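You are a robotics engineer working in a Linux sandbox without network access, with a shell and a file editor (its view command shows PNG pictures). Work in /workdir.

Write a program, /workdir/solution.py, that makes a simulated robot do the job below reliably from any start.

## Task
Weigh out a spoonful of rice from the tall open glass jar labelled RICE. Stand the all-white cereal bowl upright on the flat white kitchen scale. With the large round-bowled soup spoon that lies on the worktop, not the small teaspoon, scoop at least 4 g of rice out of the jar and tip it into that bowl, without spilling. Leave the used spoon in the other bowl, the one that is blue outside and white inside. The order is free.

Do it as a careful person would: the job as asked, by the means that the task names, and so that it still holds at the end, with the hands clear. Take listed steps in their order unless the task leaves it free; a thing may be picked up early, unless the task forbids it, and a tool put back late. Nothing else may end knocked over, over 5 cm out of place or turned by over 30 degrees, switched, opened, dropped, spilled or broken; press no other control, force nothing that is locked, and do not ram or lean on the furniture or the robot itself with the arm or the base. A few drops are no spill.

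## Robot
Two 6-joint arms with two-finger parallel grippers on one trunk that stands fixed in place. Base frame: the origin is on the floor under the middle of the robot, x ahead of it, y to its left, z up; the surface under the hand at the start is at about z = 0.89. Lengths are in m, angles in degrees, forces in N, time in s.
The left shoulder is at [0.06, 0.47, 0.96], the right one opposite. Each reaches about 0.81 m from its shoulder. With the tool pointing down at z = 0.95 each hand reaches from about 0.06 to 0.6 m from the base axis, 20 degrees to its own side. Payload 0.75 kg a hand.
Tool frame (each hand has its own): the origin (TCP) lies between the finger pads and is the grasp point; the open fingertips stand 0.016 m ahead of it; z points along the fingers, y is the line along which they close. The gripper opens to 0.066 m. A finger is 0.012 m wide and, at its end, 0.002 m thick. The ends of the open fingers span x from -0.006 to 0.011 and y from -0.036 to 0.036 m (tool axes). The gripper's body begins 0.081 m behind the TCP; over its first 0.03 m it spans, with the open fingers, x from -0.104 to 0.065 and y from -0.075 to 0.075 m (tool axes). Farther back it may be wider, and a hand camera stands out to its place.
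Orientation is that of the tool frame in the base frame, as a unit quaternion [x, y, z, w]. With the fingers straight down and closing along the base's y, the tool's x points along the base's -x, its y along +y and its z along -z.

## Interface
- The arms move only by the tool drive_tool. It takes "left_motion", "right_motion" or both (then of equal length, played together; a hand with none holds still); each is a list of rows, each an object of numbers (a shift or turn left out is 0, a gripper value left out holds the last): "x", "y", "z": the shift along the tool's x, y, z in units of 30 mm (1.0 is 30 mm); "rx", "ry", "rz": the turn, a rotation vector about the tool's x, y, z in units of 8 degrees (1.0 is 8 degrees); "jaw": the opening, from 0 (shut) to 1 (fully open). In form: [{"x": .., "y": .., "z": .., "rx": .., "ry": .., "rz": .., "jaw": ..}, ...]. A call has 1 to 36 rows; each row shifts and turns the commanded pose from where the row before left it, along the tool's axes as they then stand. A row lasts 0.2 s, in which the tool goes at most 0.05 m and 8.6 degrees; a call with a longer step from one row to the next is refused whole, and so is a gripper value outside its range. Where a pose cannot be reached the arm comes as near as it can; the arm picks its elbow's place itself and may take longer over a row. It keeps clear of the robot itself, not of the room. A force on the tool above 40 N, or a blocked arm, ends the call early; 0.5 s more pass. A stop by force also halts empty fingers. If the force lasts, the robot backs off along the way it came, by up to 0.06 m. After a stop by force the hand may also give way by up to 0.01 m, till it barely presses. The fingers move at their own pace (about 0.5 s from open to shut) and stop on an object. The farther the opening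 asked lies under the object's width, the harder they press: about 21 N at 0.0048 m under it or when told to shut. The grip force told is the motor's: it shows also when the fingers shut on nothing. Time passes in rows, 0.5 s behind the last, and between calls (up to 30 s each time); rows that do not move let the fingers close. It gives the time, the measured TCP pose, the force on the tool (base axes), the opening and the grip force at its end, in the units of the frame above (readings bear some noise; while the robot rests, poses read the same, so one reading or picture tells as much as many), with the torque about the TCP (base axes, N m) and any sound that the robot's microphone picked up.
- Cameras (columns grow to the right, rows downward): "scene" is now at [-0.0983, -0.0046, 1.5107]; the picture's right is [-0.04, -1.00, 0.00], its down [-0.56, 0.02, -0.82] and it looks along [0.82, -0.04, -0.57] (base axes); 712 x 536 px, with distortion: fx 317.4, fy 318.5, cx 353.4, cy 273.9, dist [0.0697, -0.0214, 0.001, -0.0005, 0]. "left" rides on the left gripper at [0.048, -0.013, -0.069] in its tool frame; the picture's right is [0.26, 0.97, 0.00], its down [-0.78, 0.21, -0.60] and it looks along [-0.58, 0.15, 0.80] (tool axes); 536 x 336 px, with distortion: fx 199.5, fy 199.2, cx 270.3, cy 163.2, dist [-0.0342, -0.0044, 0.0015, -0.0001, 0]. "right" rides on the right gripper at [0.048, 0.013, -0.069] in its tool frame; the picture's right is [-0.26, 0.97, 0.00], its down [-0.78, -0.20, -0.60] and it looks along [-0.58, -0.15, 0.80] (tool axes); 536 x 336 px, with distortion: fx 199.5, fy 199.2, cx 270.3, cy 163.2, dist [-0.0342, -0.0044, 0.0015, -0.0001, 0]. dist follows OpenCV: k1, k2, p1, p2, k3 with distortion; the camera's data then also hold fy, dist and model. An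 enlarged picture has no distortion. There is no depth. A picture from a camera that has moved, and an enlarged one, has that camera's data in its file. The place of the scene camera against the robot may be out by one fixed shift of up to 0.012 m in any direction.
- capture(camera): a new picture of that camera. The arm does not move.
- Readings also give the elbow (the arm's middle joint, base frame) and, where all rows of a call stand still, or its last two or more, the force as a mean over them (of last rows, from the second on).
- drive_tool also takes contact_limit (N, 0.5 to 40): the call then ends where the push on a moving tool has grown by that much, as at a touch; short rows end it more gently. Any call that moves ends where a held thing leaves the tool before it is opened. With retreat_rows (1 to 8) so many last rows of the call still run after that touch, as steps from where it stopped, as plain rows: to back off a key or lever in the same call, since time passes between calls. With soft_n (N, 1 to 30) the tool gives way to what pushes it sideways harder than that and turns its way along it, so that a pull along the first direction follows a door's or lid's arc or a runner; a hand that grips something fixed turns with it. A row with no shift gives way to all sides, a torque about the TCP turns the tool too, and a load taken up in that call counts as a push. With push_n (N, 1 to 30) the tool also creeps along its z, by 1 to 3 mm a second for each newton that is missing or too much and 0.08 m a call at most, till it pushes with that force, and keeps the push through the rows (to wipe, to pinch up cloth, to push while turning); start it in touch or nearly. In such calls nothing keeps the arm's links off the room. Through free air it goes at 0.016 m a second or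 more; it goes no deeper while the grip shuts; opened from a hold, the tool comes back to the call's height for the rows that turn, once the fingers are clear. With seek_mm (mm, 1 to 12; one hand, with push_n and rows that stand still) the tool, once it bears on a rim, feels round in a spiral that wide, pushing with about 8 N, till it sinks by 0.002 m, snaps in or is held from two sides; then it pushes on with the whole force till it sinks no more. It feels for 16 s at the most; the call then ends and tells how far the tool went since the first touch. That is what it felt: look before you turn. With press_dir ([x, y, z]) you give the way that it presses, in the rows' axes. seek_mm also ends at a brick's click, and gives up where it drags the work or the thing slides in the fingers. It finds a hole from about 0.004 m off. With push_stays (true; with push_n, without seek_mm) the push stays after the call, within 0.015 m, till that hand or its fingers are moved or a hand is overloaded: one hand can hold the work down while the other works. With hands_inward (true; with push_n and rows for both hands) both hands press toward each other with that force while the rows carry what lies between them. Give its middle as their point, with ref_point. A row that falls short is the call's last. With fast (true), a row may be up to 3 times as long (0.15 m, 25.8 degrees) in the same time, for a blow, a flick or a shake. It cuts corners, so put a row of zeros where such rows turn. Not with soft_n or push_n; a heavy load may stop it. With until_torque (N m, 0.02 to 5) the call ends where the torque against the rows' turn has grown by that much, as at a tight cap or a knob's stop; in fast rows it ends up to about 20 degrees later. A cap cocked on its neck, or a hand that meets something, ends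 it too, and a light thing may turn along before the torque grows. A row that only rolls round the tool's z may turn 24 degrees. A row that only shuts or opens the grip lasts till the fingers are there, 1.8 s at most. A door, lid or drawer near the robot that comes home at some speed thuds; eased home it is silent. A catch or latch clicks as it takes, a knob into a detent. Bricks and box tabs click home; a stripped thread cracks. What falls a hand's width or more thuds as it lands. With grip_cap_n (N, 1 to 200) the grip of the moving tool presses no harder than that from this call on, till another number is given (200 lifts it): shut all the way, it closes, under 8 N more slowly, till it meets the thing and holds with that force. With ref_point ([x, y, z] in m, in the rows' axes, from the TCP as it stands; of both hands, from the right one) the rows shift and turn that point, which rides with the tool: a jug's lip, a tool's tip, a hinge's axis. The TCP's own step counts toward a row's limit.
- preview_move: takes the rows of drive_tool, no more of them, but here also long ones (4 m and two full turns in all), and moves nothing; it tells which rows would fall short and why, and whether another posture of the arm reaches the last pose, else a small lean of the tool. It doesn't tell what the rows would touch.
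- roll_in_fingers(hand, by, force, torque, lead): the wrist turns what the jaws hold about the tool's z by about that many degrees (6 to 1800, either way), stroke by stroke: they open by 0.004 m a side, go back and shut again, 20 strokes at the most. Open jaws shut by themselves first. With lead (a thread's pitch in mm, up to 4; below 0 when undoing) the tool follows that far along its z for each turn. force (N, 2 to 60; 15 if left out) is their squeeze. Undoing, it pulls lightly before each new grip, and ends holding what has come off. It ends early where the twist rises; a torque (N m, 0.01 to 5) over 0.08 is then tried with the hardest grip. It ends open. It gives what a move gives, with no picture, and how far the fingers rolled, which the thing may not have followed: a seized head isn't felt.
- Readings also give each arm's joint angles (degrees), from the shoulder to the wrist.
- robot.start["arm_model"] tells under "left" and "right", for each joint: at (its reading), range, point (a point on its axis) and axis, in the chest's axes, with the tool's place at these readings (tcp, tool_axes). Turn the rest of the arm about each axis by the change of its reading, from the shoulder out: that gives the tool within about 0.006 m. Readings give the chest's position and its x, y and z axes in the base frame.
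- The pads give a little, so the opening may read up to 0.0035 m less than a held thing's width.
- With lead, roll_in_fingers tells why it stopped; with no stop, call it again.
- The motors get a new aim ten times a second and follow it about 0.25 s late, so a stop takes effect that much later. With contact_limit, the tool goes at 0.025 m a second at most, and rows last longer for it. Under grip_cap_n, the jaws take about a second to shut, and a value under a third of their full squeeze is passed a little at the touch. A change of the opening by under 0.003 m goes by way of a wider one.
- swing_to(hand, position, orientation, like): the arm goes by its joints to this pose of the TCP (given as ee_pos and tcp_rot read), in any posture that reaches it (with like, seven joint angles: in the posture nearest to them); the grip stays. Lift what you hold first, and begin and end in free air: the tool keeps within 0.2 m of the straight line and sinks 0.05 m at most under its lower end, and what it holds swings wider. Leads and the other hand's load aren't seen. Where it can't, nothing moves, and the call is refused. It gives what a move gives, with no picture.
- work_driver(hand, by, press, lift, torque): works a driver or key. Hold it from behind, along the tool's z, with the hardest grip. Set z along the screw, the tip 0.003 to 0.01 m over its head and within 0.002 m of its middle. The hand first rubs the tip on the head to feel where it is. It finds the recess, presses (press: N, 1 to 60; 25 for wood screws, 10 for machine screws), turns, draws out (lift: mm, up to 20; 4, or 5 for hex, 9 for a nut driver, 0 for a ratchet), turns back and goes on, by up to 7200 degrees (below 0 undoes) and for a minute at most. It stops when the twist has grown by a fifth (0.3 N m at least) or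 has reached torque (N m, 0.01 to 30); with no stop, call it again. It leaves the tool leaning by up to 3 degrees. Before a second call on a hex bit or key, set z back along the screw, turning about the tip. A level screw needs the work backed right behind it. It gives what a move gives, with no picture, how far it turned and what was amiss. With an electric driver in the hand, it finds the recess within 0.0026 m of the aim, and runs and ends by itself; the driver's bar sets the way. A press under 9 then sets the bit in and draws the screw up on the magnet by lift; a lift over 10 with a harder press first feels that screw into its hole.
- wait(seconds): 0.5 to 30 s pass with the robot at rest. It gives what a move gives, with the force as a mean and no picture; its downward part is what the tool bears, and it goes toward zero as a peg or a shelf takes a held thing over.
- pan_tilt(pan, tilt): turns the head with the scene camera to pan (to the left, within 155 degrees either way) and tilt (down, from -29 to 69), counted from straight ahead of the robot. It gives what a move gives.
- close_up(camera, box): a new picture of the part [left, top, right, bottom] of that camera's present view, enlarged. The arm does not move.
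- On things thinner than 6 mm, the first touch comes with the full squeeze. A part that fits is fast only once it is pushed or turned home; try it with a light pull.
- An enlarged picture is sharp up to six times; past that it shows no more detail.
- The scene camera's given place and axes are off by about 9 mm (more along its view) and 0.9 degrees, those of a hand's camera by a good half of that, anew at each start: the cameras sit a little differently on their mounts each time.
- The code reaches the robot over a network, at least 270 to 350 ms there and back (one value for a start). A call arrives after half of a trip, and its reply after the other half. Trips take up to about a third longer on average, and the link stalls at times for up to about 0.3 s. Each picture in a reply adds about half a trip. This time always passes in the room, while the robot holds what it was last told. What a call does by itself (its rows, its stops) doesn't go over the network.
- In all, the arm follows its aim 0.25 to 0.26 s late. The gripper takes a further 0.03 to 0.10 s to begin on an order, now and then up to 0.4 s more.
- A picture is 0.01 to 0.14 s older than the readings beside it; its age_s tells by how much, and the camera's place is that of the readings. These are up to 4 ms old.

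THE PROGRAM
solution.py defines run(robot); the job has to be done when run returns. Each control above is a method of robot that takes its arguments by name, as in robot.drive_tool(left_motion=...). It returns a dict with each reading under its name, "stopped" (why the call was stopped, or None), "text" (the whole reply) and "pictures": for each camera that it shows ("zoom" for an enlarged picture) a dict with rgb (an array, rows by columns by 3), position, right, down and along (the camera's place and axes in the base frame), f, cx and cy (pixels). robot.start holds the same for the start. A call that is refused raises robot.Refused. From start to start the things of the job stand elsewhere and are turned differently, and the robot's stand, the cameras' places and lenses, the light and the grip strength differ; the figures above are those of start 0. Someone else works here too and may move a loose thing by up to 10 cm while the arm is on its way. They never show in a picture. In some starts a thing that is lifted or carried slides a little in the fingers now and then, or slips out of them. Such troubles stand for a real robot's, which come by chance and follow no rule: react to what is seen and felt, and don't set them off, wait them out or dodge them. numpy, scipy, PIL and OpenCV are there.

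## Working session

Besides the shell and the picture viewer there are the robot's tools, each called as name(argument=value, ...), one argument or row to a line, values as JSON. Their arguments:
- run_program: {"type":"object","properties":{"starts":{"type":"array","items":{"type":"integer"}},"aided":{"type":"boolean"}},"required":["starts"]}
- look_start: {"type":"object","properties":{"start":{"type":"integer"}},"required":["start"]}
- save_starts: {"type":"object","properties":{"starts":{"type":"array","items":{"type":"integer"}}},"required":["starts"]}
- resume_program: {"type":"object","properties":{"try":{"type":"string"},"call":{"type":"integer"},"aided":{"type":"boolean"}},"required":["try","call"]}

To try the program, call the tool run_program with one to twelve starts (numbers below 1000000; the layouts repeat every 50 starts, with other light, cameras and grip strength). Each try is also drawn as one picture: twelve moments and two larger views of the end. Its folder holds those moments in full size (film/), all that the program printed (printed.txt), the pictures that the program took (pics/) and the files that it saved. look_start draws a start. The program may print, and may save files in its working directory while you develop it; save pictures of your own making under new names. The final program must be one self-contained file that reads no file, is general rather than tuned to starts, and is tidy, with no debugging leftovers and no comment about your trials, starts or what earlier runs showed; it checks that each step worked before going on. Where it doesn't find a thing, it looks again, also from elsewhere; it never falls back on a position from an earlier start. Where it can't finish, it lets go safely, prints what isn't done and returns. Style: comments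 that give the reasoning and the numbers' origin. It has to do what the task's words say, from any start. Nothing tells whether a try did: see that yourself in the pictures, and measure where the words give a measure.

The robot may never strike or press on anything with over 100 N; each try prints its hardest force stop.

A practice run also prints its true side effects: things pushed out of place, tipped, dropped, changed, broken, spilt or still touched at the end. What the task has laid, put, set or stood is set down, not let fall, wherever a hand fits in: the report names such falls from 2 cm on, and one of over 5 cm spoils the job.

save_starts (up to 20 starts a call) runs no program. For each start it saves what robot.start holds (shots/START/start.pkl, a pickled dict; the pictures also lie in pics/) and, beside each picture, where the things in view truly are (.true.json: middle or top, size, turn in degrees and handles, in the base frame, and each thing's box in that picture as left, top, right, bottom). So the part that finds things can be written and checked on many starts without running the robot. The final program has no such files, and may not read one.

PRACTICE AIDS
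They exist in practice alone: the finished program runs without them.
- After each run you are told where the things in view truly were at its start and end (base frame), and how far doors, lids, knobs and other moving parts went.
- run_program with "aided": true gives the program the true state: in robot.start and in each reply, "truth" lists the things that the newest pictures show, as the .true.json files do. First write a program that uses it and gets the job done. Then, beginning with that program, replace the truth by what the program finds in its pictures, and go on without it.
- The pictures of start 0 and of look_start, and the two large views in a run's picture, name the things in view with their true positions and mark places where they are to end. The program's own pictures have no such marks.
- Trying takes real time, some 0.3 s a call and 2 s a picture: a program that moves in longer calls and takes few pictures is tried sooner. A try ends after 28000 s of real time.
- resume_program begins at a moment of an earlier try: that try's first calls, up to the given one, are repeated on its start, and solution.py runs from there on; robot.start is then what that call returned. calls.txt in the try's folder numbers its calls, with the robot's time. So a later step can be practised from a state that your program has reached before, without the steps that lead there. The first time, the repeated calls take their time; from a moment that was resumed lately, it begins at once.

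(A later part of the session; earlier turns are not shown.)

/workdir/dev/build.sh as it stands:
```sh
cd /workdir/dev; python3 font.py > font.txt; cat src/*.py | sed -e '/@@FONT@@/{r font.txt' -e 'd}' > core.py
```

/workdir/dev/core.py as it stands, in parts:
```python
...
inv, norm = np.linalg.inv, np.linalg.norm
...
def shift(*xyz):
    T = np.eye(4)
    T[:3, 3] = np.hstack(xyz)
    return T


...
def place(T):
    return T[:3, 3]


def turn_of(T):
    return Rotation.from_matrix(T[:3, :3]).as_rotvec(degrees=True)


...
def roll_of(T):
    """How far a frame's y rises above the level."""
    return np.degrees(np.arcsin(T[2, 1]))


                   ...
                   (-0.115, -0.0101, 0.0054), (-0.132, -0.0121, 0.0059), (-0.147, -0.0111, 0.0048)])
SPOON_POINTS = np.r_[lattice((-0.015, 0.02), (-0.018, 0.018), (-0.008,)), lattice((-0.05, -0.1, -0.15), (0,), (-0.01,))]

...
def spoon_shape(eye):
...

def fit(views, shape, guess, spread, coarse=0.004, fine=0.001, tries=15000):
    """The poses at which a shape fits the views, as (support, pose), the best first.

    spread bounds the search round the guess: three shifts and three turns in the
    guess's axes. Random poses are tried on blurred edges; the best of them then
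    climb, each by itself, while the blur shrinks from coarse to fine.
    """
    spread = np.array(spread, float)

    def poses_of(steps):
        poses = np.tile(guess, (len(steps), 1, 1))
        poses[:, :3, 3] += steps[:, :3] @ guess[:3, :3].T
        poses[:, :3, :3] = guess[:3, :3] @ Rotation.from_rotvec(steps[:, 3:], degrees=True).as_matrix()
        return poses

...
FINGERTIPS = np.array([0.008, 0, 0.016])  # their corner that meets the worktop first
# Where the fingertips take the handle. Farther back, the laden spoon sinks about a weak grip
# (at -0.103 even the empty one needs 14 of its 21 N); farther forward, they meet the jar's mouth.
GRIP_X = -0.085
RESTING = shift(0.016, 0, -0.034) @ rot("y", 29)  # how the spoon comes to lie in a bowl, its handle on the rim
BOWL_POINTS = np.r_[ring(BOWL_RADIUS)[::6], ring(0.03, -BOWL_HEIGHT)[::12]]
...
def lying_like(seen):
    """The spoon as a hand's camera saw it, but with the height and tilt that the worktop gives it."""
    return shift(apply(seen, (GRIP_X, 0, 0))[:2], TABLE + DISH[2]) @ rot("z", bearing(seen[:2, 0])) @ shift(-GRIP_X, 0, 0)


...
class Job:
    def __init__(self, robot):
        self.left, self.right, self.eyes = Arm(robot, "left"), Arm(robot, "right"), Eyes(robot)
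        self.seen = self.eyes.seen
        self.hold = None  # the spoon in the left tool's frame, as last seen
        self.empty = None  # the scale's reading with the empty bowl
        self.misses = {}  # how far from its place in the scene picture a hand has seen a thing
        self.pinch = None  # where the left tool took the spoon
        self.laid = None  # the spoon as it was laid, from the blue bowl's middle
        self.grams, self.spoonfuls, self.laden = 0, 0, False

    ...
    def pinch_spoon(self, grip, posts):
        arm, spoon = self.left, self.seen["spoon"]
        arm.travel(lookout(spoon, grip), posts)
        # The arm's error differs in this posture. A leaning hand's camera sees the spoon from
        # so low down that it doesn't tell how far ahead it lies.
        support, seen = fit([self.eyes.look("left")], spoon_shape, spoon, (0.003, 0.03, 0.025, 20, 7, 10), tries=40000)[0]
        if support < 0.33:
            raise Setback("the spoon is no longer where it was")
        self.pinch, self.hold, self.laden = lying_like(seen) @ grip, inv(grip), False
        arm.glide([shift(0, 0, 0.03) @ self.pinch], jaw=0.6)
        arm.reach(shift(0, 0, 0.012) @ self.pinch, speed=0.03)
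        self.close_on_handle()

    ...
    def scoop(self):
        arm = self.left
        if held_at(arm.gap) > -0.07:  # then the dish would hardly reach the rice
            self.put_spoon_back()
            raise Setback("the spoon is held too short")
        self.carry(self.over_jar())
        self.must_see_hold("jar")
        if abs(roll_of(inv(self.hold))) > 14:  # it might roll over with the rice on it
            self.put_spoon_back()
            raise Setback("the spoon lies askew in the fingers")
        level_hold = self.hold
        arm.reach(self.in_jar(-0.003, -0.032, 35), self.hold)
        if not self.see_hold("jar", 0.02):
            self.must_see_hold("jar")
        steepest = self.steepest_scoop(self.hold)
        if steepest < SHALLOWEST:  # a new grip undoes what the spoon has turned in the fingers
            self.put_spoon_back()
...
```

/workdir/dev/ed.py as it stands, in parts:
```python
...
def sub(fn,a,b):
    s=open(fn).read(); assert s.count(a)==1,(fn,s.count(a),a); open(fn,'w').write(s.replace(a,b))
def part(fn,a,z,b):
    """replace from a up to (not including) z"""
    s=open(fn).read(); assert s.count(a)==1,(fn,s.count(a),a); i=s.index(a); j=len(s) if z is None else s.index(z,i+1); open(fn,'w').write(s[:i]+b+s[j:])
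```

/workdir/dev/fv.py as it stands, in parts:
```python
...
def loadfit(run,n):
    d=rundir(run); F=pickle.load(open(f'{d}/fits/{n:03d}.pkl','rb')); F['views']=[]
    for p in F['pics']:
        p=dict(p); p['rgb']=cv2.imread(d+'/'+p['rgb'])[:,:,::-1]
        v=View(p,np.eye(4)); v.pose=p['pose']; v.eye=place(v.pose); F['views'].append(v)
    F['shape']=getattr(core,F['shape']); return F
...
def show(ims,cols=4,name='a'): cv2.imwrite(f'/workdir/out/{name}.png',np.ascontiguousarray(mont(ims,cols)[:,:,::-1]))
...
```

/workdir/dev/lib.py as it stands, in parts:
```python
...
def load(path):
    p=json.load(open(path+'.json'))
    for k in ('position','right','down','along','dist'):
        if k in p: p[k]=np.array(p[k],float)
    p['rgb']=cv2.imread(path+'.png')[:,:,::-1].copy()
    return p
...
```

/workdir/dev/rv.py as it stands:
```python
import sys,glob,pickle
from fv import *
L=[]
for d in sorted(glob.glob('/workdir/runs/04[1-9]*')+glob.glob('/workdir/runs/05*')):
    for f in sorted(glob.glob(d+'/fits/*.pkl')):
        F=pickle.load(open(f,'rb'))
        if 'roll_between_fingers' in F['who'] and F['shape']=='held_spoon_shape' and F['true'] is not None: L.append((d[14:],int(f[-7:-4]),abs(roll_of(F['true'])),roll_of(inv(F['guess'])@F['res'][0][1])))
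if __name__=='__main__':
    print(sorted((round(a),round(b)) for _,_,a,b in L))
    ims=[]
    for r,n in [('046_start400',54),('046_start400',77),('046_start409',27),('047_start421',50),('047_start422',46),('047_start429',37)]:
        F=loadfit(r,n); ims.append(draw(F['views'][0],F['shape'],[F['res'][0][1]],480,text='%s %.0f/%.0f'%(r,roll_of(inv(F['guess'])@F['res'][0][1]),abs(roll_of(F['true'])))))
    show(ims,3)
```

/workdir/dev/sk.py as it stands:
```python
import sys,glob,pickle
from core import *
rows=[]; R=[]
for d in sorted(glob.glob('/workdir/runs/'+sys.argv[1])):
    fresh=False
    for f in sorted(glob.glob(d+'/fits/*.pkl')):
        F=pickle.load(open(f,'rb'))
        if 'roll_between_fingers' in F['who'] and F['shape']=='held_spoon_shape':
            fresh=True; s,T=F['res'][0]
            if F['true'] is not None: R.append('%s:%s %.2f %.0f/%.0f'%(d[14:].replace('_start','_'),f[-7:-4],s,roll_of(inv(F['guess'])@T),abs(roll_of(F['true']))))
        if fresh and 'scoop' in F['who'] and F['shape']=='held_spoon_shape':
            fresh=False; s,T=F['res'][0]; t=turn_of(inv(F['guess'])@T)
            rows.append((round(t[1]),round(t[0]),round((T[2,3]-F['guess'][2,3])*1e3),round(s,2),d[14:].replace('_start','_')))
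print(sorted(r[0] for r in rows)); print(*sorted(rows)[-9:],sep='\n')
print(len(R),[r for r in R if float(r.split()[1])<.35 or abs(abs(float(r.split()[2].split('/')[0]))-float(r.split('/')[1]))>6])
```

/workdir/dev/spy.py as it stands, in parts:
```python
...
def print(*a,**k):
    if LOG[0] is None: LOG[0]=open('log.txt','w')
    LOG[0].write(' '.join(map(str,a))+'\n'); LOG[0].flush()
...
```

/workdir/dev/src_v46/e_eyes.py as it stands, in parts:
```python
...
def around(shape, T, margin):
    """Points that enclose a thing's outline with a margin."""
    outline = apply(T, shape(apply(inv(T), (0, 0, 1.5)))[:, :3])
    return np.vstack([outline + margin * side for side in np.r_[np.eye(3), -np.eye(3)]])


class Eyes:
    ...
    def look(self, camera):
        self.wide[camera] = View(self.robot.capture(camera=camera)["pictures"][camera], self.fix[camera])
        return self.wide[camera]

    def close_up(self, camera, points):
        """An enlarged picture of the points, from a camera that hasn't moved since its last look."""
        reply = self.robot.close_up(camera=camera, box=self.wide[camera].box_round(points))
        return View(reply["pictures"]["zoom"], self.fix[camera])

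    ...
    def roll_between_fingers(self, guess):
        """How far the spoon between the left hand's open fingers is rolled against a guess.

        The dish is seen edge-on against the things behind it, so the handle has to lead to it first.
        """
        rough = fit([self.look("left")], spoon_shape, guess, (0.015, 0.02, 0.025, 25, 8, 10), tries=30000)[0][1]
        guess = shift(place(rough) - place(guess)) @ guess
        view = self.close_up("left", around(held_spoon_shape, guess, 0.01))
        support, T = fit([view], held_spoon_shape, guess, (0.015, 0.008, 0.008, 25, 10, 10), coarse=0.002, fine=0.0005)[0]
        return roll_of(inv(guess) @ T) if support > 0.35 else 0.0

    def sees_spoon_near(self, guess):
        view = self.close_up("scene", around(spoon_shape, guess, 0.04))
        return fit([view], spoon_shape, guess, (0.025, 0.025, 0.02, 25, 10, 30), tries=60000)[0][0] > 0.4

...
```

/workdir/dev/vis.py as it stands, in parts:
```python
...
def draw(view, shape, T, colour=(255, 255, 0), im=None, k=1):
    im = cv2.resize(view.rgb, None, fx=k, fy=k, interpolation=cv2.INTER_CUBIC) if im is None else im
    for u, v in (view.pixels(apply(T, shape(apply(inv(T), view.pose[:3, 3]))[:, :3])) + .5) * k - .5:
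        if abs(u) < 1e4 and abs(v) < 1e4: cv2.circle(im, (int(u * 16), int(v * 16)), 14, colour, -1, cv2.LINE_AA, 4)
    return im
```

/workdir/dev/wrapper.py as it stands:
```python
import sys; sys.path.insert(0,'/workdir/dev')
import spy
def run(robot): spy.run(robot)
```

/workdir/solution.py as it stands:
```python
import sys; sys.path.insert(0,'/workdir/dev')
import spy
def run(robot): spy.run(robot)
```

```bash
cd /workdir/dev; cat > rv2.py <<'E'
from rv import *
np.set_printoptions(precision=0,suppress=True,linewidth=200)
tips=shift(GRIP_X,0,-0.004)
for r,n,tr,me in L:
    W=pickle.load(open(f'/workdir/runs/{r}/fits/{n-1:03d}.pkl','rb')); F=pickle.load(open(f'/workdir/runs/{r}/fits/{n:03d}.pkl','rb'))
    if 'roll_between_fingers' not in W['who']: continue
    g=W['guess']; out=[]
    for T in (W['res'][0][1],F['res'][0][1]):
        D=inv(g@tips)@T@tips; out+=[place(D)*1000,turn_of(D)]
    ok=abs(abs(me)-tr)<5
    print(r,n,'ok ' if ok else 'BAD','%3.0f %3.0f'%(tr,me),'%.2f %.2f'%(W['res'][0][0],F['res'][0][0]),*out)
E
python3 rv2.py
```

```text
041_start203 27 ok   17  14 0.53 0.66 [ 10.  -6. -12.] [13. -1.  2.] [-3. -6. -8.] [14. -0.  2.]
041_start211 27 ok    0   0 0.56 0.70 [15.  1.  1.] [-11.  -1.  -2.] [30.  8. 13.] [  1.   1. -10.]
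041_start216 50 ok   13 -12 0.59 0.60 [  5.   8. -10.] [-11.  -0.  -4.] [-0.  6. -8.] [-12.   0.  -2.]
041_start221 58 ok    0  -4 0.53 0.65 [ 8. -5. -4.] [-6.  0. -3.] [13.  9.  4.] [ -3.   5. -10.]
041_start224 27 ok    0  -5 0.55 0.75 [ 12.   1. -10.] [-5. -1.  1.] [  6.   2. -12.] [-5. -2.  0.]
041_start235 27 BAD   0  -5 0.51 0.64 [  8.   2. -10.] [10. -1.  2.] [  7.   1. -11.] [-5. -3.  0.]
041_start245 31 BAD   4  11 0.61 0.63 [ 2.  6. -3.] [ 2. -3. -1.] [18. 15. 17.] [11.  4. -9.]
041_start250 31 ok   13 -12 0.45 0.61 [ 8.  5. -1.] [-11.  -2.  -1.] [8. 3. 1.] [-12.   1.   0.]
042_start250 31 ok    0   1 0.52 0.67 [-8.  4.  0.] [ 0. -3. -3.] [ 4. 12.  4.] [ 0. -1. -9.]
042_start250 100 ok    0   1 0.46 0.67 [-8.  2.  1.] [ 1. -3. -1.] [-1. 21.  5.] [ 1. -1. -9.]
042_start250 150 ok    0   5 0.42 0.54 [-2.  3.  1.] [ 2. -1. -0.] [-7. 16.  4.] [ 5.  1. -8.]
042_start300 50 ok    0  -0 0.44 0.46 [ 7.  6. -3.] [-5.  5.  2.] [-1. 22.  0.] [-0.  6. -9.]
042_start315 36 ok    4  -5 0.51 0.53 [13. -5. -2.] [-1.  1. -1.] [ 20. -10.   5.] [-5.  3.  0.]
042_start315 57 ok    4  -7 0.52 0.52 [ 9. -3. -2.] [1. 1. 1.] [ 21. -12.   5.] [-7.  2.  1.]
042_start315 92 ok   17  14 0.49 0.64 [10. -4. -1.] [17.  0.  2.] [21. -4.  1.] [14.  3.  2.]
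042_start350 40 ok    4   0 0.45 0.70 [-7.  2. -0.] [ 0. -3. -2.] [ 1. 20.  5.] [ 0. -0. -9.]
042_start350 103 ok    0   2 0.52 0.70 [-5.  4. -0.] [-4. -2. -2.] [ 2. 11.  3.] [ 1. -2. -9.]
042_start350 146 ok    4   3 0.43 0.56 [-2.  3. -1.] [-0.  0.  0.] [-13.  19.   3.] [  3.   1. -10.]
042_start350 209 ok    0   0 0.46 0.67 [-8.  5. -1.] [ 4. -3.  1.] [-21.  19.   5.] [  0.   0. -10.]
043_start250 31 ok    4   3 0.44 0.67 [-1. 11. -7.] [ 4. -7. -6.] [ 6. 12.  5.] [ 3. -1. -9.]
043_start350 40 ok    0  -1 0.47 0.67 [-7.  4.  0.] [-4. -1. -1.] [ 8. 12.  4.] [-1. -0. -8.]
045_start2013 27 ok    4   2 0.48 0.70 [ 8.  4. -3.] [ 6. -6. -2.] [ 8. 23. 12.] [  2.   1. -10.]
046_start2023 54 ok    0  -2 0.44 0.65 [  8.   3. -10.] [-2. -1. -2.] [  7.   3. -12.] [-2. -3. -2.]
046_start400 54 BAD  13  -0 0.50 0.61 [ 4. 11. -2.] [-10.  -1.  -0.] [-10.  28.   5.] [-0.  2. -6.]
046_start400 77 BAD  17   3 0.45 0.55 [-8.  6. -1.] [14. -1. -4.] [-21.  18.   4.] [ 3.  1. -9.]
046_start401 54 BAD  13  -3 0.55 0.68 [15.  1. -8.] [-23.  -4.  -4.] [31.  8.  9.] [ -3.   3. -10.]
046_start403 36 ok    0  -3 0.61 0.62 [ 12.   2. -11.] [-4. -5. -0.] [16.  9.  6.] [ -2.   4. -10.]
046_start404 45 ok    0  -2 0.54 0.66 [12. -2.  2.] [-13.   2.  -2.] [24.  9.  7.] [-2.  5. -9.]
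046_start406 46 ok   17  14 0.49 0.49 [4. 0. 1.] [20.  1.  3.] [17. 17. 11.] [15.  9. -9.]
046_start408 27 ok    0  -2 0.48 0.53 [ 8.  2. -6.] [-14.  -5.  -3.] [-4.  0. -3.] [-2. -0.  1.]
046_start409 27 BAD  17   3 0.43 0.57 [11. -3. -0.] [22.  0.  6.] [25.  9. 12.] [ 3.  4. -8.]
046_start409 50 BAD  17   5 0.45 0.62 [ 6. -4.  1.] [21. -0.  4.] [11.  7. 12.] [  5.   4. -10.]
046_start409 71 BAD  17   5 0.46 0.66 [ 8. -6.  0.] [-5. -8. -2.] [-1.  8. 12.] [ 5.  3. -8.]
046_start409 94 BAD   0  -5 0.50 0.64 [-2. -4. -2.] [ 0. -5. -0.] [-13.   8.  10.] [-5.  2. -9.]
046_start411 27 ok    4   1 0.65 0.72 [-2.  3.  3.] [-5. -3. -4.] [13.  7. 14.] [ 1.  0. -9.]
046_start412 33 BAD  13  -3 0.66 0.60 [ 13.   4. -11.] [-13.  -4.  -5.] [21.  7.  8.] [ -2.   4. -10.]
046_start414 36 ok    0  -3 0.50 0.52 [-6.  3. -1.] [-2. -5. -3.] [-15.   1.   1.] [-3. -3. -1.]
046_start414 61 ok    0  -5 0.60 0.58 [ 7.  4. -1.] [-4. -6. -1.] [ 2.  3. -2.] [-5. -7. -0.]
046_start414 82 ok    4  -0 0.57 0.66 [1. 2. 1.] [ 1. -4.  1.] [-3.  2. -1.] [-0. -6.  1.]
046_start415 45 ok   13 -16 0.52 0.60 [  8.   4. -10.] [-16.  -4.  -4.] [-2.  1. -6.] [-16.  -3.  -3.]
047_start416 40 ok   17  17 0.58 0.66 [ 5.  3. -7.] [19. -1.  0.] [-3.  1. -5.] [17. -1.  1.]
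047_start417 27 ok    4   1 0.56 0.71 [ 12.   1. -12.] [0. 0. 1.] [ 10.   1. -11.] [1. 0. 1.]
047_start419 36 ok    4   2 0.52 0.59 [-1.  3. -8.] [ 3. -3.  0.] [-8.  1. -5.] [ 2. -2.  1.]
047_start420 36 ok   17  15 0.52 0.69 [ -3.  -2. -13.] [15. -1.  1.] [-13.  -2. -10.] [15. -0.  2.]
047_start421 50 BAD  17  -6 0.44 0.62 [ 5. 20.  5.] [-4.  3. -5.] [21. 28.  4.] [-6.  4. -8.]
047_start421 71 BAD  13  -2 0.53 0.66 [10. -4. -5.] [-20.   0.  -2.] [16. 10.  8.] [-2.  4. -9.]
047_start421 94 ok   17  13 0.37 0.61 [ 6. -6. -2.] [6. 3. 3.] [ 9. -6. -2.] [13.  5.  4.]
047_start422 46 BAD  17   6 0.55 0.57 [7. 1. 1.] [ 4. -2. -2.] [16. 10.  4.] [ 6. -0. -9.]
047_start424 31 ok    0  -4 0.57 0.58 [ 8.  6. -9.] [-1. -2. -5.] [12.  4. -2.] [-4.  1. -5.]
047_start425 27 ok    4   4 0.54 0.53 [14. -1.  0.] [-7. -3. -4.] [ 3. -1. -3.] [ 4. -5. -0.]
047_start427 27 ok    4   1 0.44 0.66 [-2. -5. -9.] [ 8. -6.  3.] [-0. -5. -7.] [ 1. -3.  2.]
047_start428 31 ok    0  -4 0.53 0.70 [ 14.  -5. -13.] [-6. -3. -1.] [ -1.  -6. -11.] [-4. -4. -2.]
047_start428 52 ok   13 -18 0.55 0.65 [  8.  -3. -15.] [-17.  -5.  -3.] [  1.  -3. -12.] [-18.  -3.  -3.]
047_start429 37 BAD   0   8 0.48 0.59 [14. -1. -5.] [-2.  1. -0.] [29. 21.  5.] [  8.   3. -10.]
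047_start430 27 ok    4  -1 0.50 0.55 [14.  3. -8.] [-2. -3. -2.] [ 1.  2. -7.] [-1. -3. -2.]
```

```bash
cd /workdir/dev; cat > rv3.py <<'E'
from rv import *
from multiprocessing import Pool
np.set_printoptions(precision=0,suppress=True,linewidth=200)
cv2.setNumThreads(1)
tip=np.array([GRIP_X,0,-0.004]); tips=shift(tip)
def piv(shape): return lambda eye: shape(eye+tip)-np.r_[tip,0,0,0]
def one(a):
    r,n,tr,me=a
    W=loadfit(r,n-1); F=loadfit(r,n)
    if 'roll_between_fingers' not in W['who']: return None
    g=W['guess']@tips@shift(0,0.001,-0.005); out=[]
    sp=(0.012,0.008,0.009,25,7,5)
    for views,shape in ((F['views'],held_spoon_shape),(F['views'],spoon_shape),(F['views']+W['views'],spoon_shape),(W['views'],spoon_shape)):
        s,T=fit(views,piv(shape),g,sp,coarse=0.002,fine=0.0005,tries=30000)[0]
        out.append((s,roll_of(inv(g)@T),inv(g)@T))
    return r,n,tr,me,out
if __name__=='__main__':
    R=[x for x in Pool(4).map(one,L) if x]
    for r,n,tr,me,out in R:
        print(r,n,'%3.0f %3.0f'%(tr,me),' | '.join('%.2f %4.0f%s'%(s,ro,'*' if abs(abs(ro)-tr)>5.5 else ' ') for s,ro,_ in out),place(out[2][2])*1000,turn_of(out[2][2]))
E
nproc; time python3 rv3.py
```

```text
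2
041_start203 27  17  14 0.66   14  | 0.49   15  | 0.41   14  | 0.42   13  [-0. -8. -5.] [14. -1.  2.]
041_start211 27   0   0 0.63    0  | 0.47    0  | 0.40   -6* | 0.40   -7* [11.  0.  6.] [-6. -2. -1.]
041_start216 50  13 -12 0.60  -12  | 0.47  -12  | 0.46  -12  | 0.49  -12  [ 2.  6. -3.] [-12.   1.  -3.]
041_start221 58   0  -4 0.57   -6* | 0.42   -6* | 0.38   -5  | 0.38   -6* [ 1. -7.  4.] [-5.  2. -3.]
041_start224 27   0  -5 0.75   -4  | 0.54   -5  | 0.47   -5  | 0.45   -5  [ 8.  1. -8.] [-5. -3.  0.]
041_start235 27   0  -5 0.64   -5  | 0.49   -5  | 0.40    9* | 0.39    9* [ 5. -0. -3.] [9. 0. 2.]
041_start245 31   4  11 0.62    2  | 0.48    2  | 0.44    2  | 0.49    3  [-3.  4.  4.] [ 2. -2. -0.]
041_start250 31  13 -12 0.61  -12  | 0.55  -12  | 0.39  -11  | 0.34  -11  [7. 3. 5.] [-11.  -0.  -0.]
042_start250 31   0   1 0.65   -0  | 0.49    2  | 0.38   -4  | 0.38   -2  [-10.   3.   7.] [-4. -1. -2.]
042_start250 100   0   1 0.65    1  | 0.47    0  | 0.37    1  | 0.38   -2  [7. 4. 6.] [ 1. -4. -4.]
042_start250 150   0   5 0.56    2  | 0.49    0  | 0.36    3  | 0.32    4  [-10.   2.   6.] [ 3. -1.  0.]
042_start300 50   0  -0 0.46    1  | 0.49    1  | 0.37   -5  | 0.35   -5  [9. 5. 2.] [-5.  5.  2.]
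042_start315 36   4  -5 0.50   -2  | 0.42   -5  | 0.40   -5  | 0.41    0  [ 6. -7.  4.] [-5.  1. -1.]
042_start315 57   4  -7 0.46   -7  | 0.47   12* | 0.40    0  | 0.40    2  [11. -4.  4.] [0. 2. 1.]
042_start315 92  17  14 0.51   15  | 0.50   13  | 0.39   17  | 0.38   14  [10. -6.  5.] [17.  1.  2.]
042_start350 40   4   0 0.67    1  | 0.50    0  | 0.38    2  | 0.34   -6  [11.  3.  6.] [ 2. -2. -2.]
042_start350 103   0   2 0.67    3  | 0.52    0  | 0.40    0  | 0.39    4  [6. 4. 6.] [-0. -3. -3.]
042_start350 146   4   3 0.52    1  | 0.46    4  | 0.36   -2  | 0.32    3  [-3.  2.  5.] [-2.  0.  0.]
042_start350 209   0   0 0.64   -0  | 0.48    0  | 0.37   -0  | 0.35   -4  [6. 5. 5.] [-0. -3. -3.]
043_start250 31   4   3 0.61    3  | 0.50    1  | 0.37    2  | 0.36    6  [1. 2. 8.] [ 2. -2. -3.]
043_start350 40   0  -1 0.63    1  | 0.48    1  | 0.35   -4  | 0.37   -3  [-8.  3.  5.] [-4. -2. -1.]
045_start2013 27   4   2 0.58    2  | 0.40    3  | 0.33    1  | 0.35    8  [10.  4. -0.] [ 1. -2.  0.]
046_start2023 54   0  -2 0.66   -2  | 0.49   -2  | 0.39   -3  | 0.35   -2  [ 5.  1. -4.] [-3. -1. -2.]
046_start400 54  13  -0 0.59  -13  | 0.53  -13  | 0.44  -13  | 0.37  -12  [3. 8. 5.] [-13.   1.   0.]
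046_start400 77  17   3 0.49  -24* | 0.46   16  | 0.35   13  | 0.36   13  [-12.   4.   5.] [13. -1. -3.]
046_start401 54  13  -3 0.62  -16  | 0.46  -16  | 0.41  -17  | 0.42  -18  [12. -0. -2.] [-17.  -2.  -2.]
046_start403 36   0  -3 0.63   -2  | 0.44   -7* | 0.39   -4  | 0.47   -4  [10. -0. -1.] [-4. -2. -0.]
046_start404 45   0  -2 0.57   -1  | 0.44   -9* | 0.39   -1  | 0.42  -10* [2. 4. 9.] [-1.  0. -5.]
046_start406 46  17  14 0.46    7* | 0.39   16  | 0.36   16  | 0.40   19  [10.  2.  3.] [17. -1.  1.]
046_start408 27   0  -2 0.50   -3  | 0.38   -2  | 0.35   -3  | 0.40   -3  [ 3. -0.  2.] [-3.  0. -0.]
046_start409 27  17   3 0.63   10* | 0.45   10* | 0.35   -7* | 0.34  -11* [ 0. -5.  6.] [-7. -1.  1.]
046_start409 50  17   5 0.60   10* | 0.44   11* | 0.38   11* | 0.36   12  [ 1. -4.  3.] [11. -3.  2.]
046_start409 71  17   5 0.64   10* | 0.44   10* | 0.37   10* | 0.35   12  [ 0. -7.  3.] [11. -3.  2.]
046_start409 94   0  -5 0.62   -7* | 0.46   -7* | 0.38   -7* | 0.37    2  [-1. -5.  3.] [-7. -3. -1.]
046_start411 27   4   1 0.54    2  | 0.44   -3  | 0.43    4  | 0.49   -5  [3. 3. 6.] [ 4. -3. -2.]
046_start412 33  13  -3 0.63  -14  | 0.46  -13  | 0.43  -14  | 0.48  -13  [ 5.  3. -5.] [-14.  -5.  -5.]
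046_start414 36   0  -3 0.53   -4  | 0.40  -13* | 0.37   -6* | 0.39   -1  [-9.  1.  5.] [-6. -3. -3.]
046_start414 61   0  -5 0.59   -5  | 0.43   -5  | 0.41   -6* | 0.47   -4  [-3. -0.  8.] [-6. -5.  1.]
046_start414 82   4  -0 0.66   -0  | 0.48   -0  | 0.42    0  | 0.47    0  [-0.  2.  4.] [ 0. -6.  1.]
046_start415 45  13 -16 0.62  -16  | 0.47  -16  | 0.42  -16  | 0.42  -15  [-2.  1. -1.] [-16.  -3.  -3.]
047_start416 40  17  17 0.67   17  | 0.51   17  | 0.44   17  | 0.46   18  [-1.  0.  0.] [17. -0.  1.]
047_start417 27   4   1 0.71    1  | 0.52    1  | 0.46    1  | 0.43    1  [ 6. -2. -4.] [1. 1. 2.]
047_start419 36   4   2 0.60    2  | 0.44    2  | 0.41    2  | 0.43    3  [-7.  0.  1.] [ 2. -1.  1.]
047_start420 36  17  15 0.69   15  | 0.51   15  | 0.41   15  | 0.38   15  [-11.  -4.  -5.] [15.  0.  2.]
047_start421 50  17  -6 0.52   -4* | 0.34   12  | 0.30   12  | 0.32   12  [ 6. -6. -3.] [12.  0.  2.]
047_start421 71  13  -2 0.51  -20* | 0.46  -20* | 0.39  -21* | 0.37  -17  [ 2. -6.  2.] [-21.   1.  -1.]
047_start421 94  17  13 0.62   13  | 0.54   13  | 0.37    6* | 0.30    0* [ 3. -7.  3.] [6. 4. 3.]
047_start422 46  17   6 0.63   16  | 0.41    4* | 0.39   16  | 0.38    4* [-3.  0.  4.] [16. -1.  2.]
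047_start424 31   0  -4 0.57   -6* | 0.49  -24* | 0.42   -1  | 0.45   -1  [ 5.  3. -1.] [-1. -1. -3.]
047_start425 27   4   4 0.53    5  | 0.46    0  | 0.40    1  | 0.39   -8  [10. -2.  6.] [ 1. -1. -1.]
047_start427 27   4   1 0.67    1  | 0.46    1  | 0.38    1  | 0.35    2  [-2. -7. -2.] [ 1. -3.  2.]
047_start428 31   0  -4 0.72   -4  | 0.51   -4  | 0.42   -4  | 0.41   -7* [-1. -7. -6.] [-4. -3. -2.]
047_start428 52  13 -18 0.65  -18  | 0.47  -17  | 0.40  -18  | 0.43  -18  [ 3. -4. -8.] [-18.  -4.  -3.]
047_start429 37   0   8 0.57    6* | 0.45    0  | 0.40   -1  | 0.40   -2  [12. -2.  1.] [-1.  1. -0.]
047_start430 27   4  -1 0.55   -0  | 0.43  -10* | 0.38   -1  | 0.39   -3  [ 7.  2. -1.] [-1. -2. -2.]
real	0m30.484s
user	0m58.781s
sys	0m0.606s
```

```bash
cd /workdir/dev; cat > rv4.py <<'E'
from rv3 import *
ims=[]
for r,n in [('046_start400',77),('047_start421',50),('046_start406',46),('047_start421',71),('046_start409',27),('047_start422',46)]:
    W=loadfit(r,n-1); F=loadfit(r,n); g=W['guess']@tips@shift(0,0.001,-0.005)
    res=fit(F['views'],piv(held_spoon_shape),g,(0.012,0.008,0.009,25,7,5),coarse=0.002,fine=0.0005,tries=60000)
    print(r,n,[(round(s,2),round(roll_of(inv(g)@T))) for s,T in res])
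    ims.append(draw(F['views'][0],piv(held_spoon_shape),[res[0][1]],480,crop=False,text='%s %.0f'%(r,roll_of(inv(g)@res[0][1]))))
show(ims,3)
E
python3 rv4.py
```

```text
046_start400 77 [(0.5, -2), (0.49, -24), (0.49, -24), (0.49, -24), (0.49, -24), (0.48, -24), (0.48, -24), (0.46, -10)]
047_start421 50 [(0.51, 13), (0.5, 13), (0.46, 14), (0.46, -4), (0.42, 1), (0.42, 15), (0.41, 14), (0.37, 1)]
046_start406 46 [(0.46, 7), (0.45, 8), (0.43, 14), (0.43, 25), (0.42, 22), (0.4, 25), (0.4, 14), (0.39, 21)]
047_start421 71 [(0.56, -18), (0.53, -21), (0.51, -21), (0.5, -20), (0.5, -17), (0.5, -17), (0.5, -18), (0.45, -19)]
046_start409 27 [(0.62, 10), (0.62, 10), (0.62, 10), (0.62, 10), (0.44, 1), (0.43, -1), (0.42, 3), (0.42, 3)]
047_start422 46 [(0.51, 8), (0.51, 4), (0.5, 8), (0.5, -1), (0.49, -1), (0.48, 8), (0.47, 5), (0.46, 0)]
```

View /workdir/out/a.png

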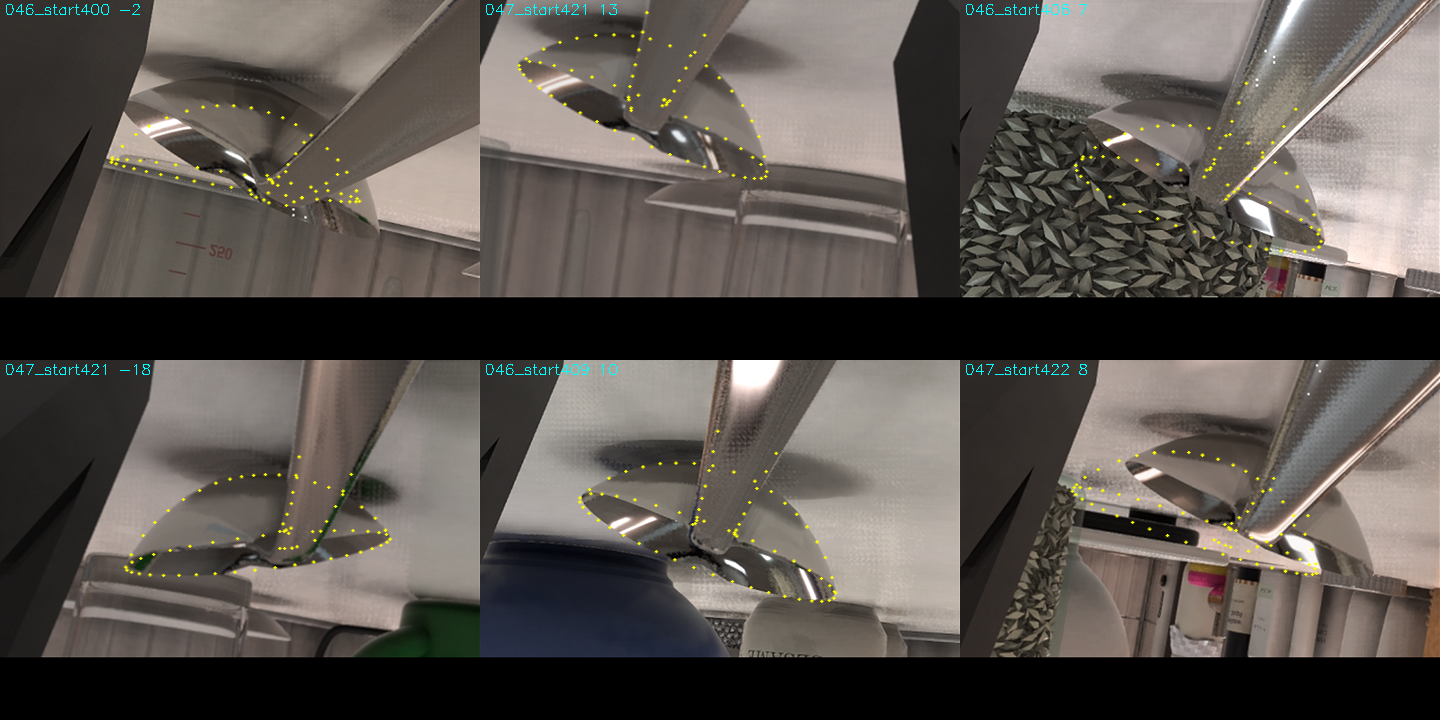

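```bash
cd /workdir/dev; cat > rv5.py <<'E'
from rv3 import *
def upto(x0,lo=0):
    def f(eye):
        e=spoon_shape(eye); return e[(e[:,0]>x0)&~((e[:,0]<-0.0245)&(e[:,0]>lo))]
    return f
V=[(held_spoon_shape,0.001,100000),(upto(-0.1),0.001,100000),(upto(-0.1,-0.05),0.001,100000),(upto(-0.09,-0.05),0.0007,150000),(upto(-0.09,-0.05),0.0015,60000)]
def one(a):
    r,n,tr,me=a
    W=loadfit(r,n-1); F=loadfit(r,n)
    if 'roll_between_fingers' not in W['who']: return None
    g=W['guess']@tips@shift(0,0.001,-0.005); out=[]
    sp=(0.012,0.01,0.01,22,6,5)
    for shape,c,tries in V:
        s,T=fit(F['views'],piv(shape),g,sp,coarse=c,fine=0.0004,tries=tries)[0]
        out.append((s,roll_of(inv(g)@T),inv(g)@T))
    return r,n,tr,me,out
if __name__=='__main__':
    R=[x for x in Pool(2).map(one,L) if x]
    for r,n,tr,me,out in R:
        if np.ptp([o[1] for o in out])>3 or abs(abs(out[2][1])-tr)>5.5: print(r,n,'%3.0f %3.0f'%(tr,me),' | '.join('%.2f %4.0f%s'%(s,ro,'*' if abs(abs(ro)-tr)>5.5 else ' ') for s,ro,_ in out),place(out[2][2])*1000,turn_of(out[2][2]))
    print(len(R),[sum(abs(abs(x[4][k][1])-x[2])>7.5 for x in R) for k in range(len(V))])
E
time python3 rv5.py
```

```text
041_start221 58   0  -4 0.53   -7* | 0.53   -9* | 0.58   -7* | 0.55   -6* | 0.55   -5  [-10.  -7.   6.] [-7.  1. -3.]
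041_start235 27   0  -5 0.58   -5  | 0.57   -6* | 0.58   -1  | 0.61   -2  | 0.65   -5  [-3. -1. -1.] [-1.  1.  0.]
042_start250 31   0   1 0.60   -0  | 0.59    1  | 0.61    2  | 0.61    3  | 0.63    2  [4. 5. 7.] [ 2. -3. -2.]
042_start315 36   4  -5 0.49   -2  | 0.53   -6  | 0.57   -5  | 0.56    1  | 0.56    1  [-4. -6.  2.] [-5. -2. -2.]
042_start350 40   4   0 0.62    1  | 0.60    1  | 0.63    5  | 0.65    1  | 0.65    5  [-12.   2.   4.] [ 5. -3. -0.]
042_start350 209   0   0 0.60   -0  | 0.57   -0  | 0.60   -0  | 0.63    3  | 0.63    2  [-2.  9.  9.] [-0. -1. -3.]
046_start404 45   0  -2 0.54   -2  | 0.53   -3  | 0.65   -6* | 0.65   -8* | 0.65   -8* [11. -2.  3.] [-6.  1.  0.]
046_start409 27  17   3 0.55   10* | 0.54    7* | 0.51   12  | 0.54   10* | 0.54    7* [ 9. -3.  2.] [12. -3.  3.]
046_start409 71  17   5 0.60   10* | 0.52   10* | 0.48    4* | 0.54   10* | 0.51    4* [ 6. -7.  6.] [ 4. -3.  2.]
046_start409 94   0  -5 0.59   -2  | 0.52   -8* | 0.56   -7* | 0.59   -7* | 0.59   -7* [-6. -5.  2.] [-7. -4. -2.]
046_start411 27   4   1 0.55    2  | 0.53   -2  | 0.62    3  | 0.65    3  | 0.65    3  [-1.  3.  6.] [ 3. -3. -2.]
046_start414 36   0  -3 0.52   -7* | 0.53   -6* | 0.57   -6* | 0.59   -6* | 0.60   -6* [-7.  4.  2.] [-6. -5. -4.]
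046_start414 61   0  -5 0.51   -5  | 0.52   -8* | 0.56   -5  | 0.60   -5  | 0.59   -6* [0. 1. 5.] [-5. -6.  0.]
047_start421 50  17  -6 0.50   -7* | 0.43   -6* | 0.43   10* | 0.47   -6* | 0.45   10* [ 6. -6.  2.] [10.  4.  2.]
047_start422 46  17   6 0.56   15  | 0.52   16  | 0.56   13  | 0.56   13  | 0.52   -2* [-1.  1.  5.] [13. -0.  2.]
047_start424 31   0  -4 0.58   -6* | 0.56   -1  | 0.63   -2  | 0.63   -2  | 0.63   -2  [-0.  2.  0.] [-2. -0. -2.]
047_start430 27   4  -1 0.52   -7  | 0.51   -2  | 0.56   -0  | 0.58   -0  | 0.58   -0  [ 1.  1. -2.] [-0. -3. -2.]
55 [np.int64(1), np.int64(5), np.int64(1), np.int64(2), np.int64(4)]
real	0m36.838s
user	1m11.192s
sys	0m0.765s
```

```bash
cd /workdir/dev; cp -r src src_v47; cat ed.py; cat > /tmp/e.py <<'E'
from ed import *
sub(C,'''def fit(views, shape, guess, spread, coarse=0.004, fine=0.001, tries=15000):''','''def fit(views, shape, guess, spread, coarse=0.004, fine=0.001, tries=15000, pivot=(0, 0, 0)):''')
sub(C,'''    spread bounds the search round the guess: three shifts and three turns in the
    guess's axes. Random poses are tried on blurred edges; the best of them then
    climb, each by itself, while the blur shrinks from coarse to fine.''','''    spread bounds the search round the guess: three shifts and three turns about the
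    pivot, in the guess's axes. Random poses are tried on blurred edges; the best of
    them then climb, each by itself, while the blur shrinks from coarse to fine.''')
sub(C,'''        poses = np.tile(guess, (len(steps), 1, 1))
        poses[:, :3, 3] += steps[:, :3] @ guess[:3, :3].T
        poses[:, :3, :3] = guess[:3, :3] @ Rotation.from_rotvec(steps[:, 3:], degrees=True).as_matrix()
''','''        poses, turns = np.tile(guess, (len(steps), 1, 1)), Rotation.from_rotvec(steps[:, 3:], degrees=True).as_matrix()
        poses[:, :3, 3] += (steps[:, :3] + pivot - turns @ pivot) @ guess[:3, :3].T
        poses[:, :3, :3] = guess[:3, :3] @ turns
''')
part(E,'''        The dish is seen edge-on against''','''    def sees_spoon_near''','''        The dish is seen edge-on, and its rim is easily mistaken for the worktop's far edge. So only
        poses are tried in which the handle passes between the fingers, up to 15 mm under their tips.
        """
        self.look("left")
        guess = guess @ shift(0, 0, -0.005)
        view = self.close_up("left", around(held_spoon_shape, guess, 0.012))
        support, T = fit([view], held_spoon_shape, guess, (0.012, 0.01, 0.01, 22, 6, 5), coarse=0.001, fine=0.0004,
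                         tries=100000, pivot=(GRIP_X, 0, -0.004))[0]
        return roll_of(inv(guess) @ T) if support > 0.35 else 0.0

''')
sub(J,'''# Where the fingertips take the handle. Farther back, the laden spoon sinks about a weak grip
# (at -0.103 even the empty one needs 14 of its 21 N); farther forward, they meet the jar's mouth.
GRIP_X = -0.085
''','')
sub(B,'''SPOON_POINTS = ''','''# Where the fingertips take the handle. Farther back, the laden spoon sinks about a weak grip
# (at -0.103 even the empty one needs 14 of its 21 N); farther forward, they meet the jar's mouth.
GRIP_X = -0.085
SPOON_POINTS = ''')
E
PYTHONPATH=. python3 /tmp/e.py; sed -n '/def roll_between/,/def read_scale/p' src/e_eyes.py; python3 sk.py '04[2-7]*' | head -12
```

```text
A,B,C,D,E,J=('/workdir/dev/src/'+n for n in('a_geom.py','b_things.py','c_vision.py','d_arm.py','e_eyes.py','f_job.py'))
def sub(fn,a,b):
    s=open(fn).read(); assert s.count(a)==1,(fn,s.count(a),a); open(fn,'w').write(s.replace(a,b))
def part(fn,a,z,b):
    """replace from a up to (not including) z"""
    s=open(fn).read(); assert s.count(a)==1,(fn,s.count(a),a); i=s.index(a); j=len(s) if z is None else s.index(z,i+1); open(fn,'w').write(s[:i]+b+s[j:])
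    def roll_between_fingers(self, guess):
        """How far the spoon between the left hand's open fingers is rolled against a guess.

        The dish is seen edge-on, and its rim is easily mistaken for the worktop's far edge. So only
        poses are tried in which the handle passes between the fingers, up to 15 mm under their tips.
        """
        self.look("left")
        guess = guess @ shift(0, 0, -0.005)
        view = self.close_up("left", around(held_spoon_shape, guess, 0.012))
        support, T = fit([view], held_spoon_shape, guess, (0.012, 0.01, 0.01, 22, 6, 5), coarse=0.001, fine=0.0004,
                         tries=100000, pivot=(GRIP_X, 0, -0.004))[0]
        return roll_of(inv(guess) @ T) if support > 0.35 else 0.0

    def sees_spoon_near(self, guess):
        view = self.close_up("scene", around(spoon_shape, guess, 0.04))
        return fit([view], spoon_shape, guess, (0.025, 0.025, 0.02, 25, 10, 30), tries=60000)[0][0] > 0.4

    def read_scale(self, camera):
[-5, -4, -4, -4, -4, -4, -4, -4, -3, -3, -3, -3, -3, -3, -2, -2, -2, -2, -2, -1, -1, -1, -1, 0, 0, 0, 1, 1, 1, 1, 1, 2, 2, 2, 2, 3, 3, 6, 8, 14]
(2, -15, -13, 0.76, '047_421')
(2, -1, -7, 0.84, '046_408')
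(2, 5, 0, 0.81, '047_417')
(2, 11, -7, 0.82, '042_315')
(3, 1, -17, 0.83, '046_403')
(3, 3, -15, 0.77, '047_421')
(6, -3, -11, 0.83, '046_404')
(8, -14, -20, 0.83, '046_412')
(14, 9, -34, 0.66, '047_422')
47 ['046_400:054 0.61 -0/13', '046_400:077 0.55 3/17', '046_401:054 0.68 -3/13', '046_409:027 0.57 3/17', '046_409:050 0.62 5/17', '046_409:071 0.66 5/17', '046_412:033 0.60 -3/13', '047_421:050 0.62 -6/17', '047_421:071 0.66 -2/13', '047_422:046 0.57 6/17', '047_429:037 0.59 8/0']
```

```bash
cd /workdir/dev; cat > /tmp/e.py <<'E'
from ed import *
sub(E,'''        The dish is seen edge-on, and its rim is easily mistaken for the worktop's far edge. So only
        poses are tried in which the handle passes between the fingers, up to 15 mm under their tips.
''','''        The dish is seen edge-on, and its rim is easily mistaken for the worktop's far edge.
        So only poses are tried in which the handle passes between the fingers.
''')
sub(E,'''guess = guess @ shift(0, 0, -0.005)
''','''guess = guess @ shift(0, 0, -0.005)  # the fingertips have been eased off the worktop
''')
sub(J,'''        self.pinch = None  # where the left tool took the spoon
''','''        self.pinch, self.grip = None, None  # the left tool as it took the spoon, in the base's frame and the spoon's
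''')
sub(J,'''        self.pinch, self.hold, self.laden = lying_like(seen) @ grip, inv(grip), False
''','''        self.pinch, self.grip, self.hold, self.laden = lying_like(seen) @ grip, grip, inv(grip), False
''')
sub(J,'''        if abs(roll_of(inv(self.hold))) > 14:  # it might roll over with the rice on it
''','''        # Rolled or sunk by more than the arm's own error, it might slip out with the rice on it.
        if abs(roll_of(inv(self.hold))) > 14 or turn_of(self.grip @ self.hold)[1] > 12:
''')
E
PYTHONPATH=. python3 /tmp/e.py; sh build.sh; grep -n "roll_between" mock.py; timeout 500 python3 mock.py 2>&1 | tail -4; cmp wrapper.py ../solution.py
```

```text
55:    def roll_between_fingers(s,g): return float(os.environ.get('ROLL',0))
46 ok pinches 2 [('lean', 46, 1), 'tilt 0', 53, (0, 0.01, 1, 30), (36, 0)] t 153 calls 65 minc 0.05 roll/row 5 minp 46 cpu 0
47 ok pinches 2 [('lean', 46, 1), 'tilt -0', 53, (0, 0.01, 1, 40), (36, 0)] t 158 calls 68 minc 0.036 roll/row 9 minp 45 cpu 0
48 ok pinches 2 [('lean', 34, 1), 'tilt 1', 53, (0, 0.01, 1, 20), (36, -30)] t 162 calls 71 minc 0.036 roll/row 5 minp 45 cpu 0
49 ok pinches 2 [('lean', 46, 1), 'tilt -0', 53, (0, 0.01, 1, 40), (36, 0)] t 155 calls 67 minc 0.052 roll/row 10 minp 46 cpu 0
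```

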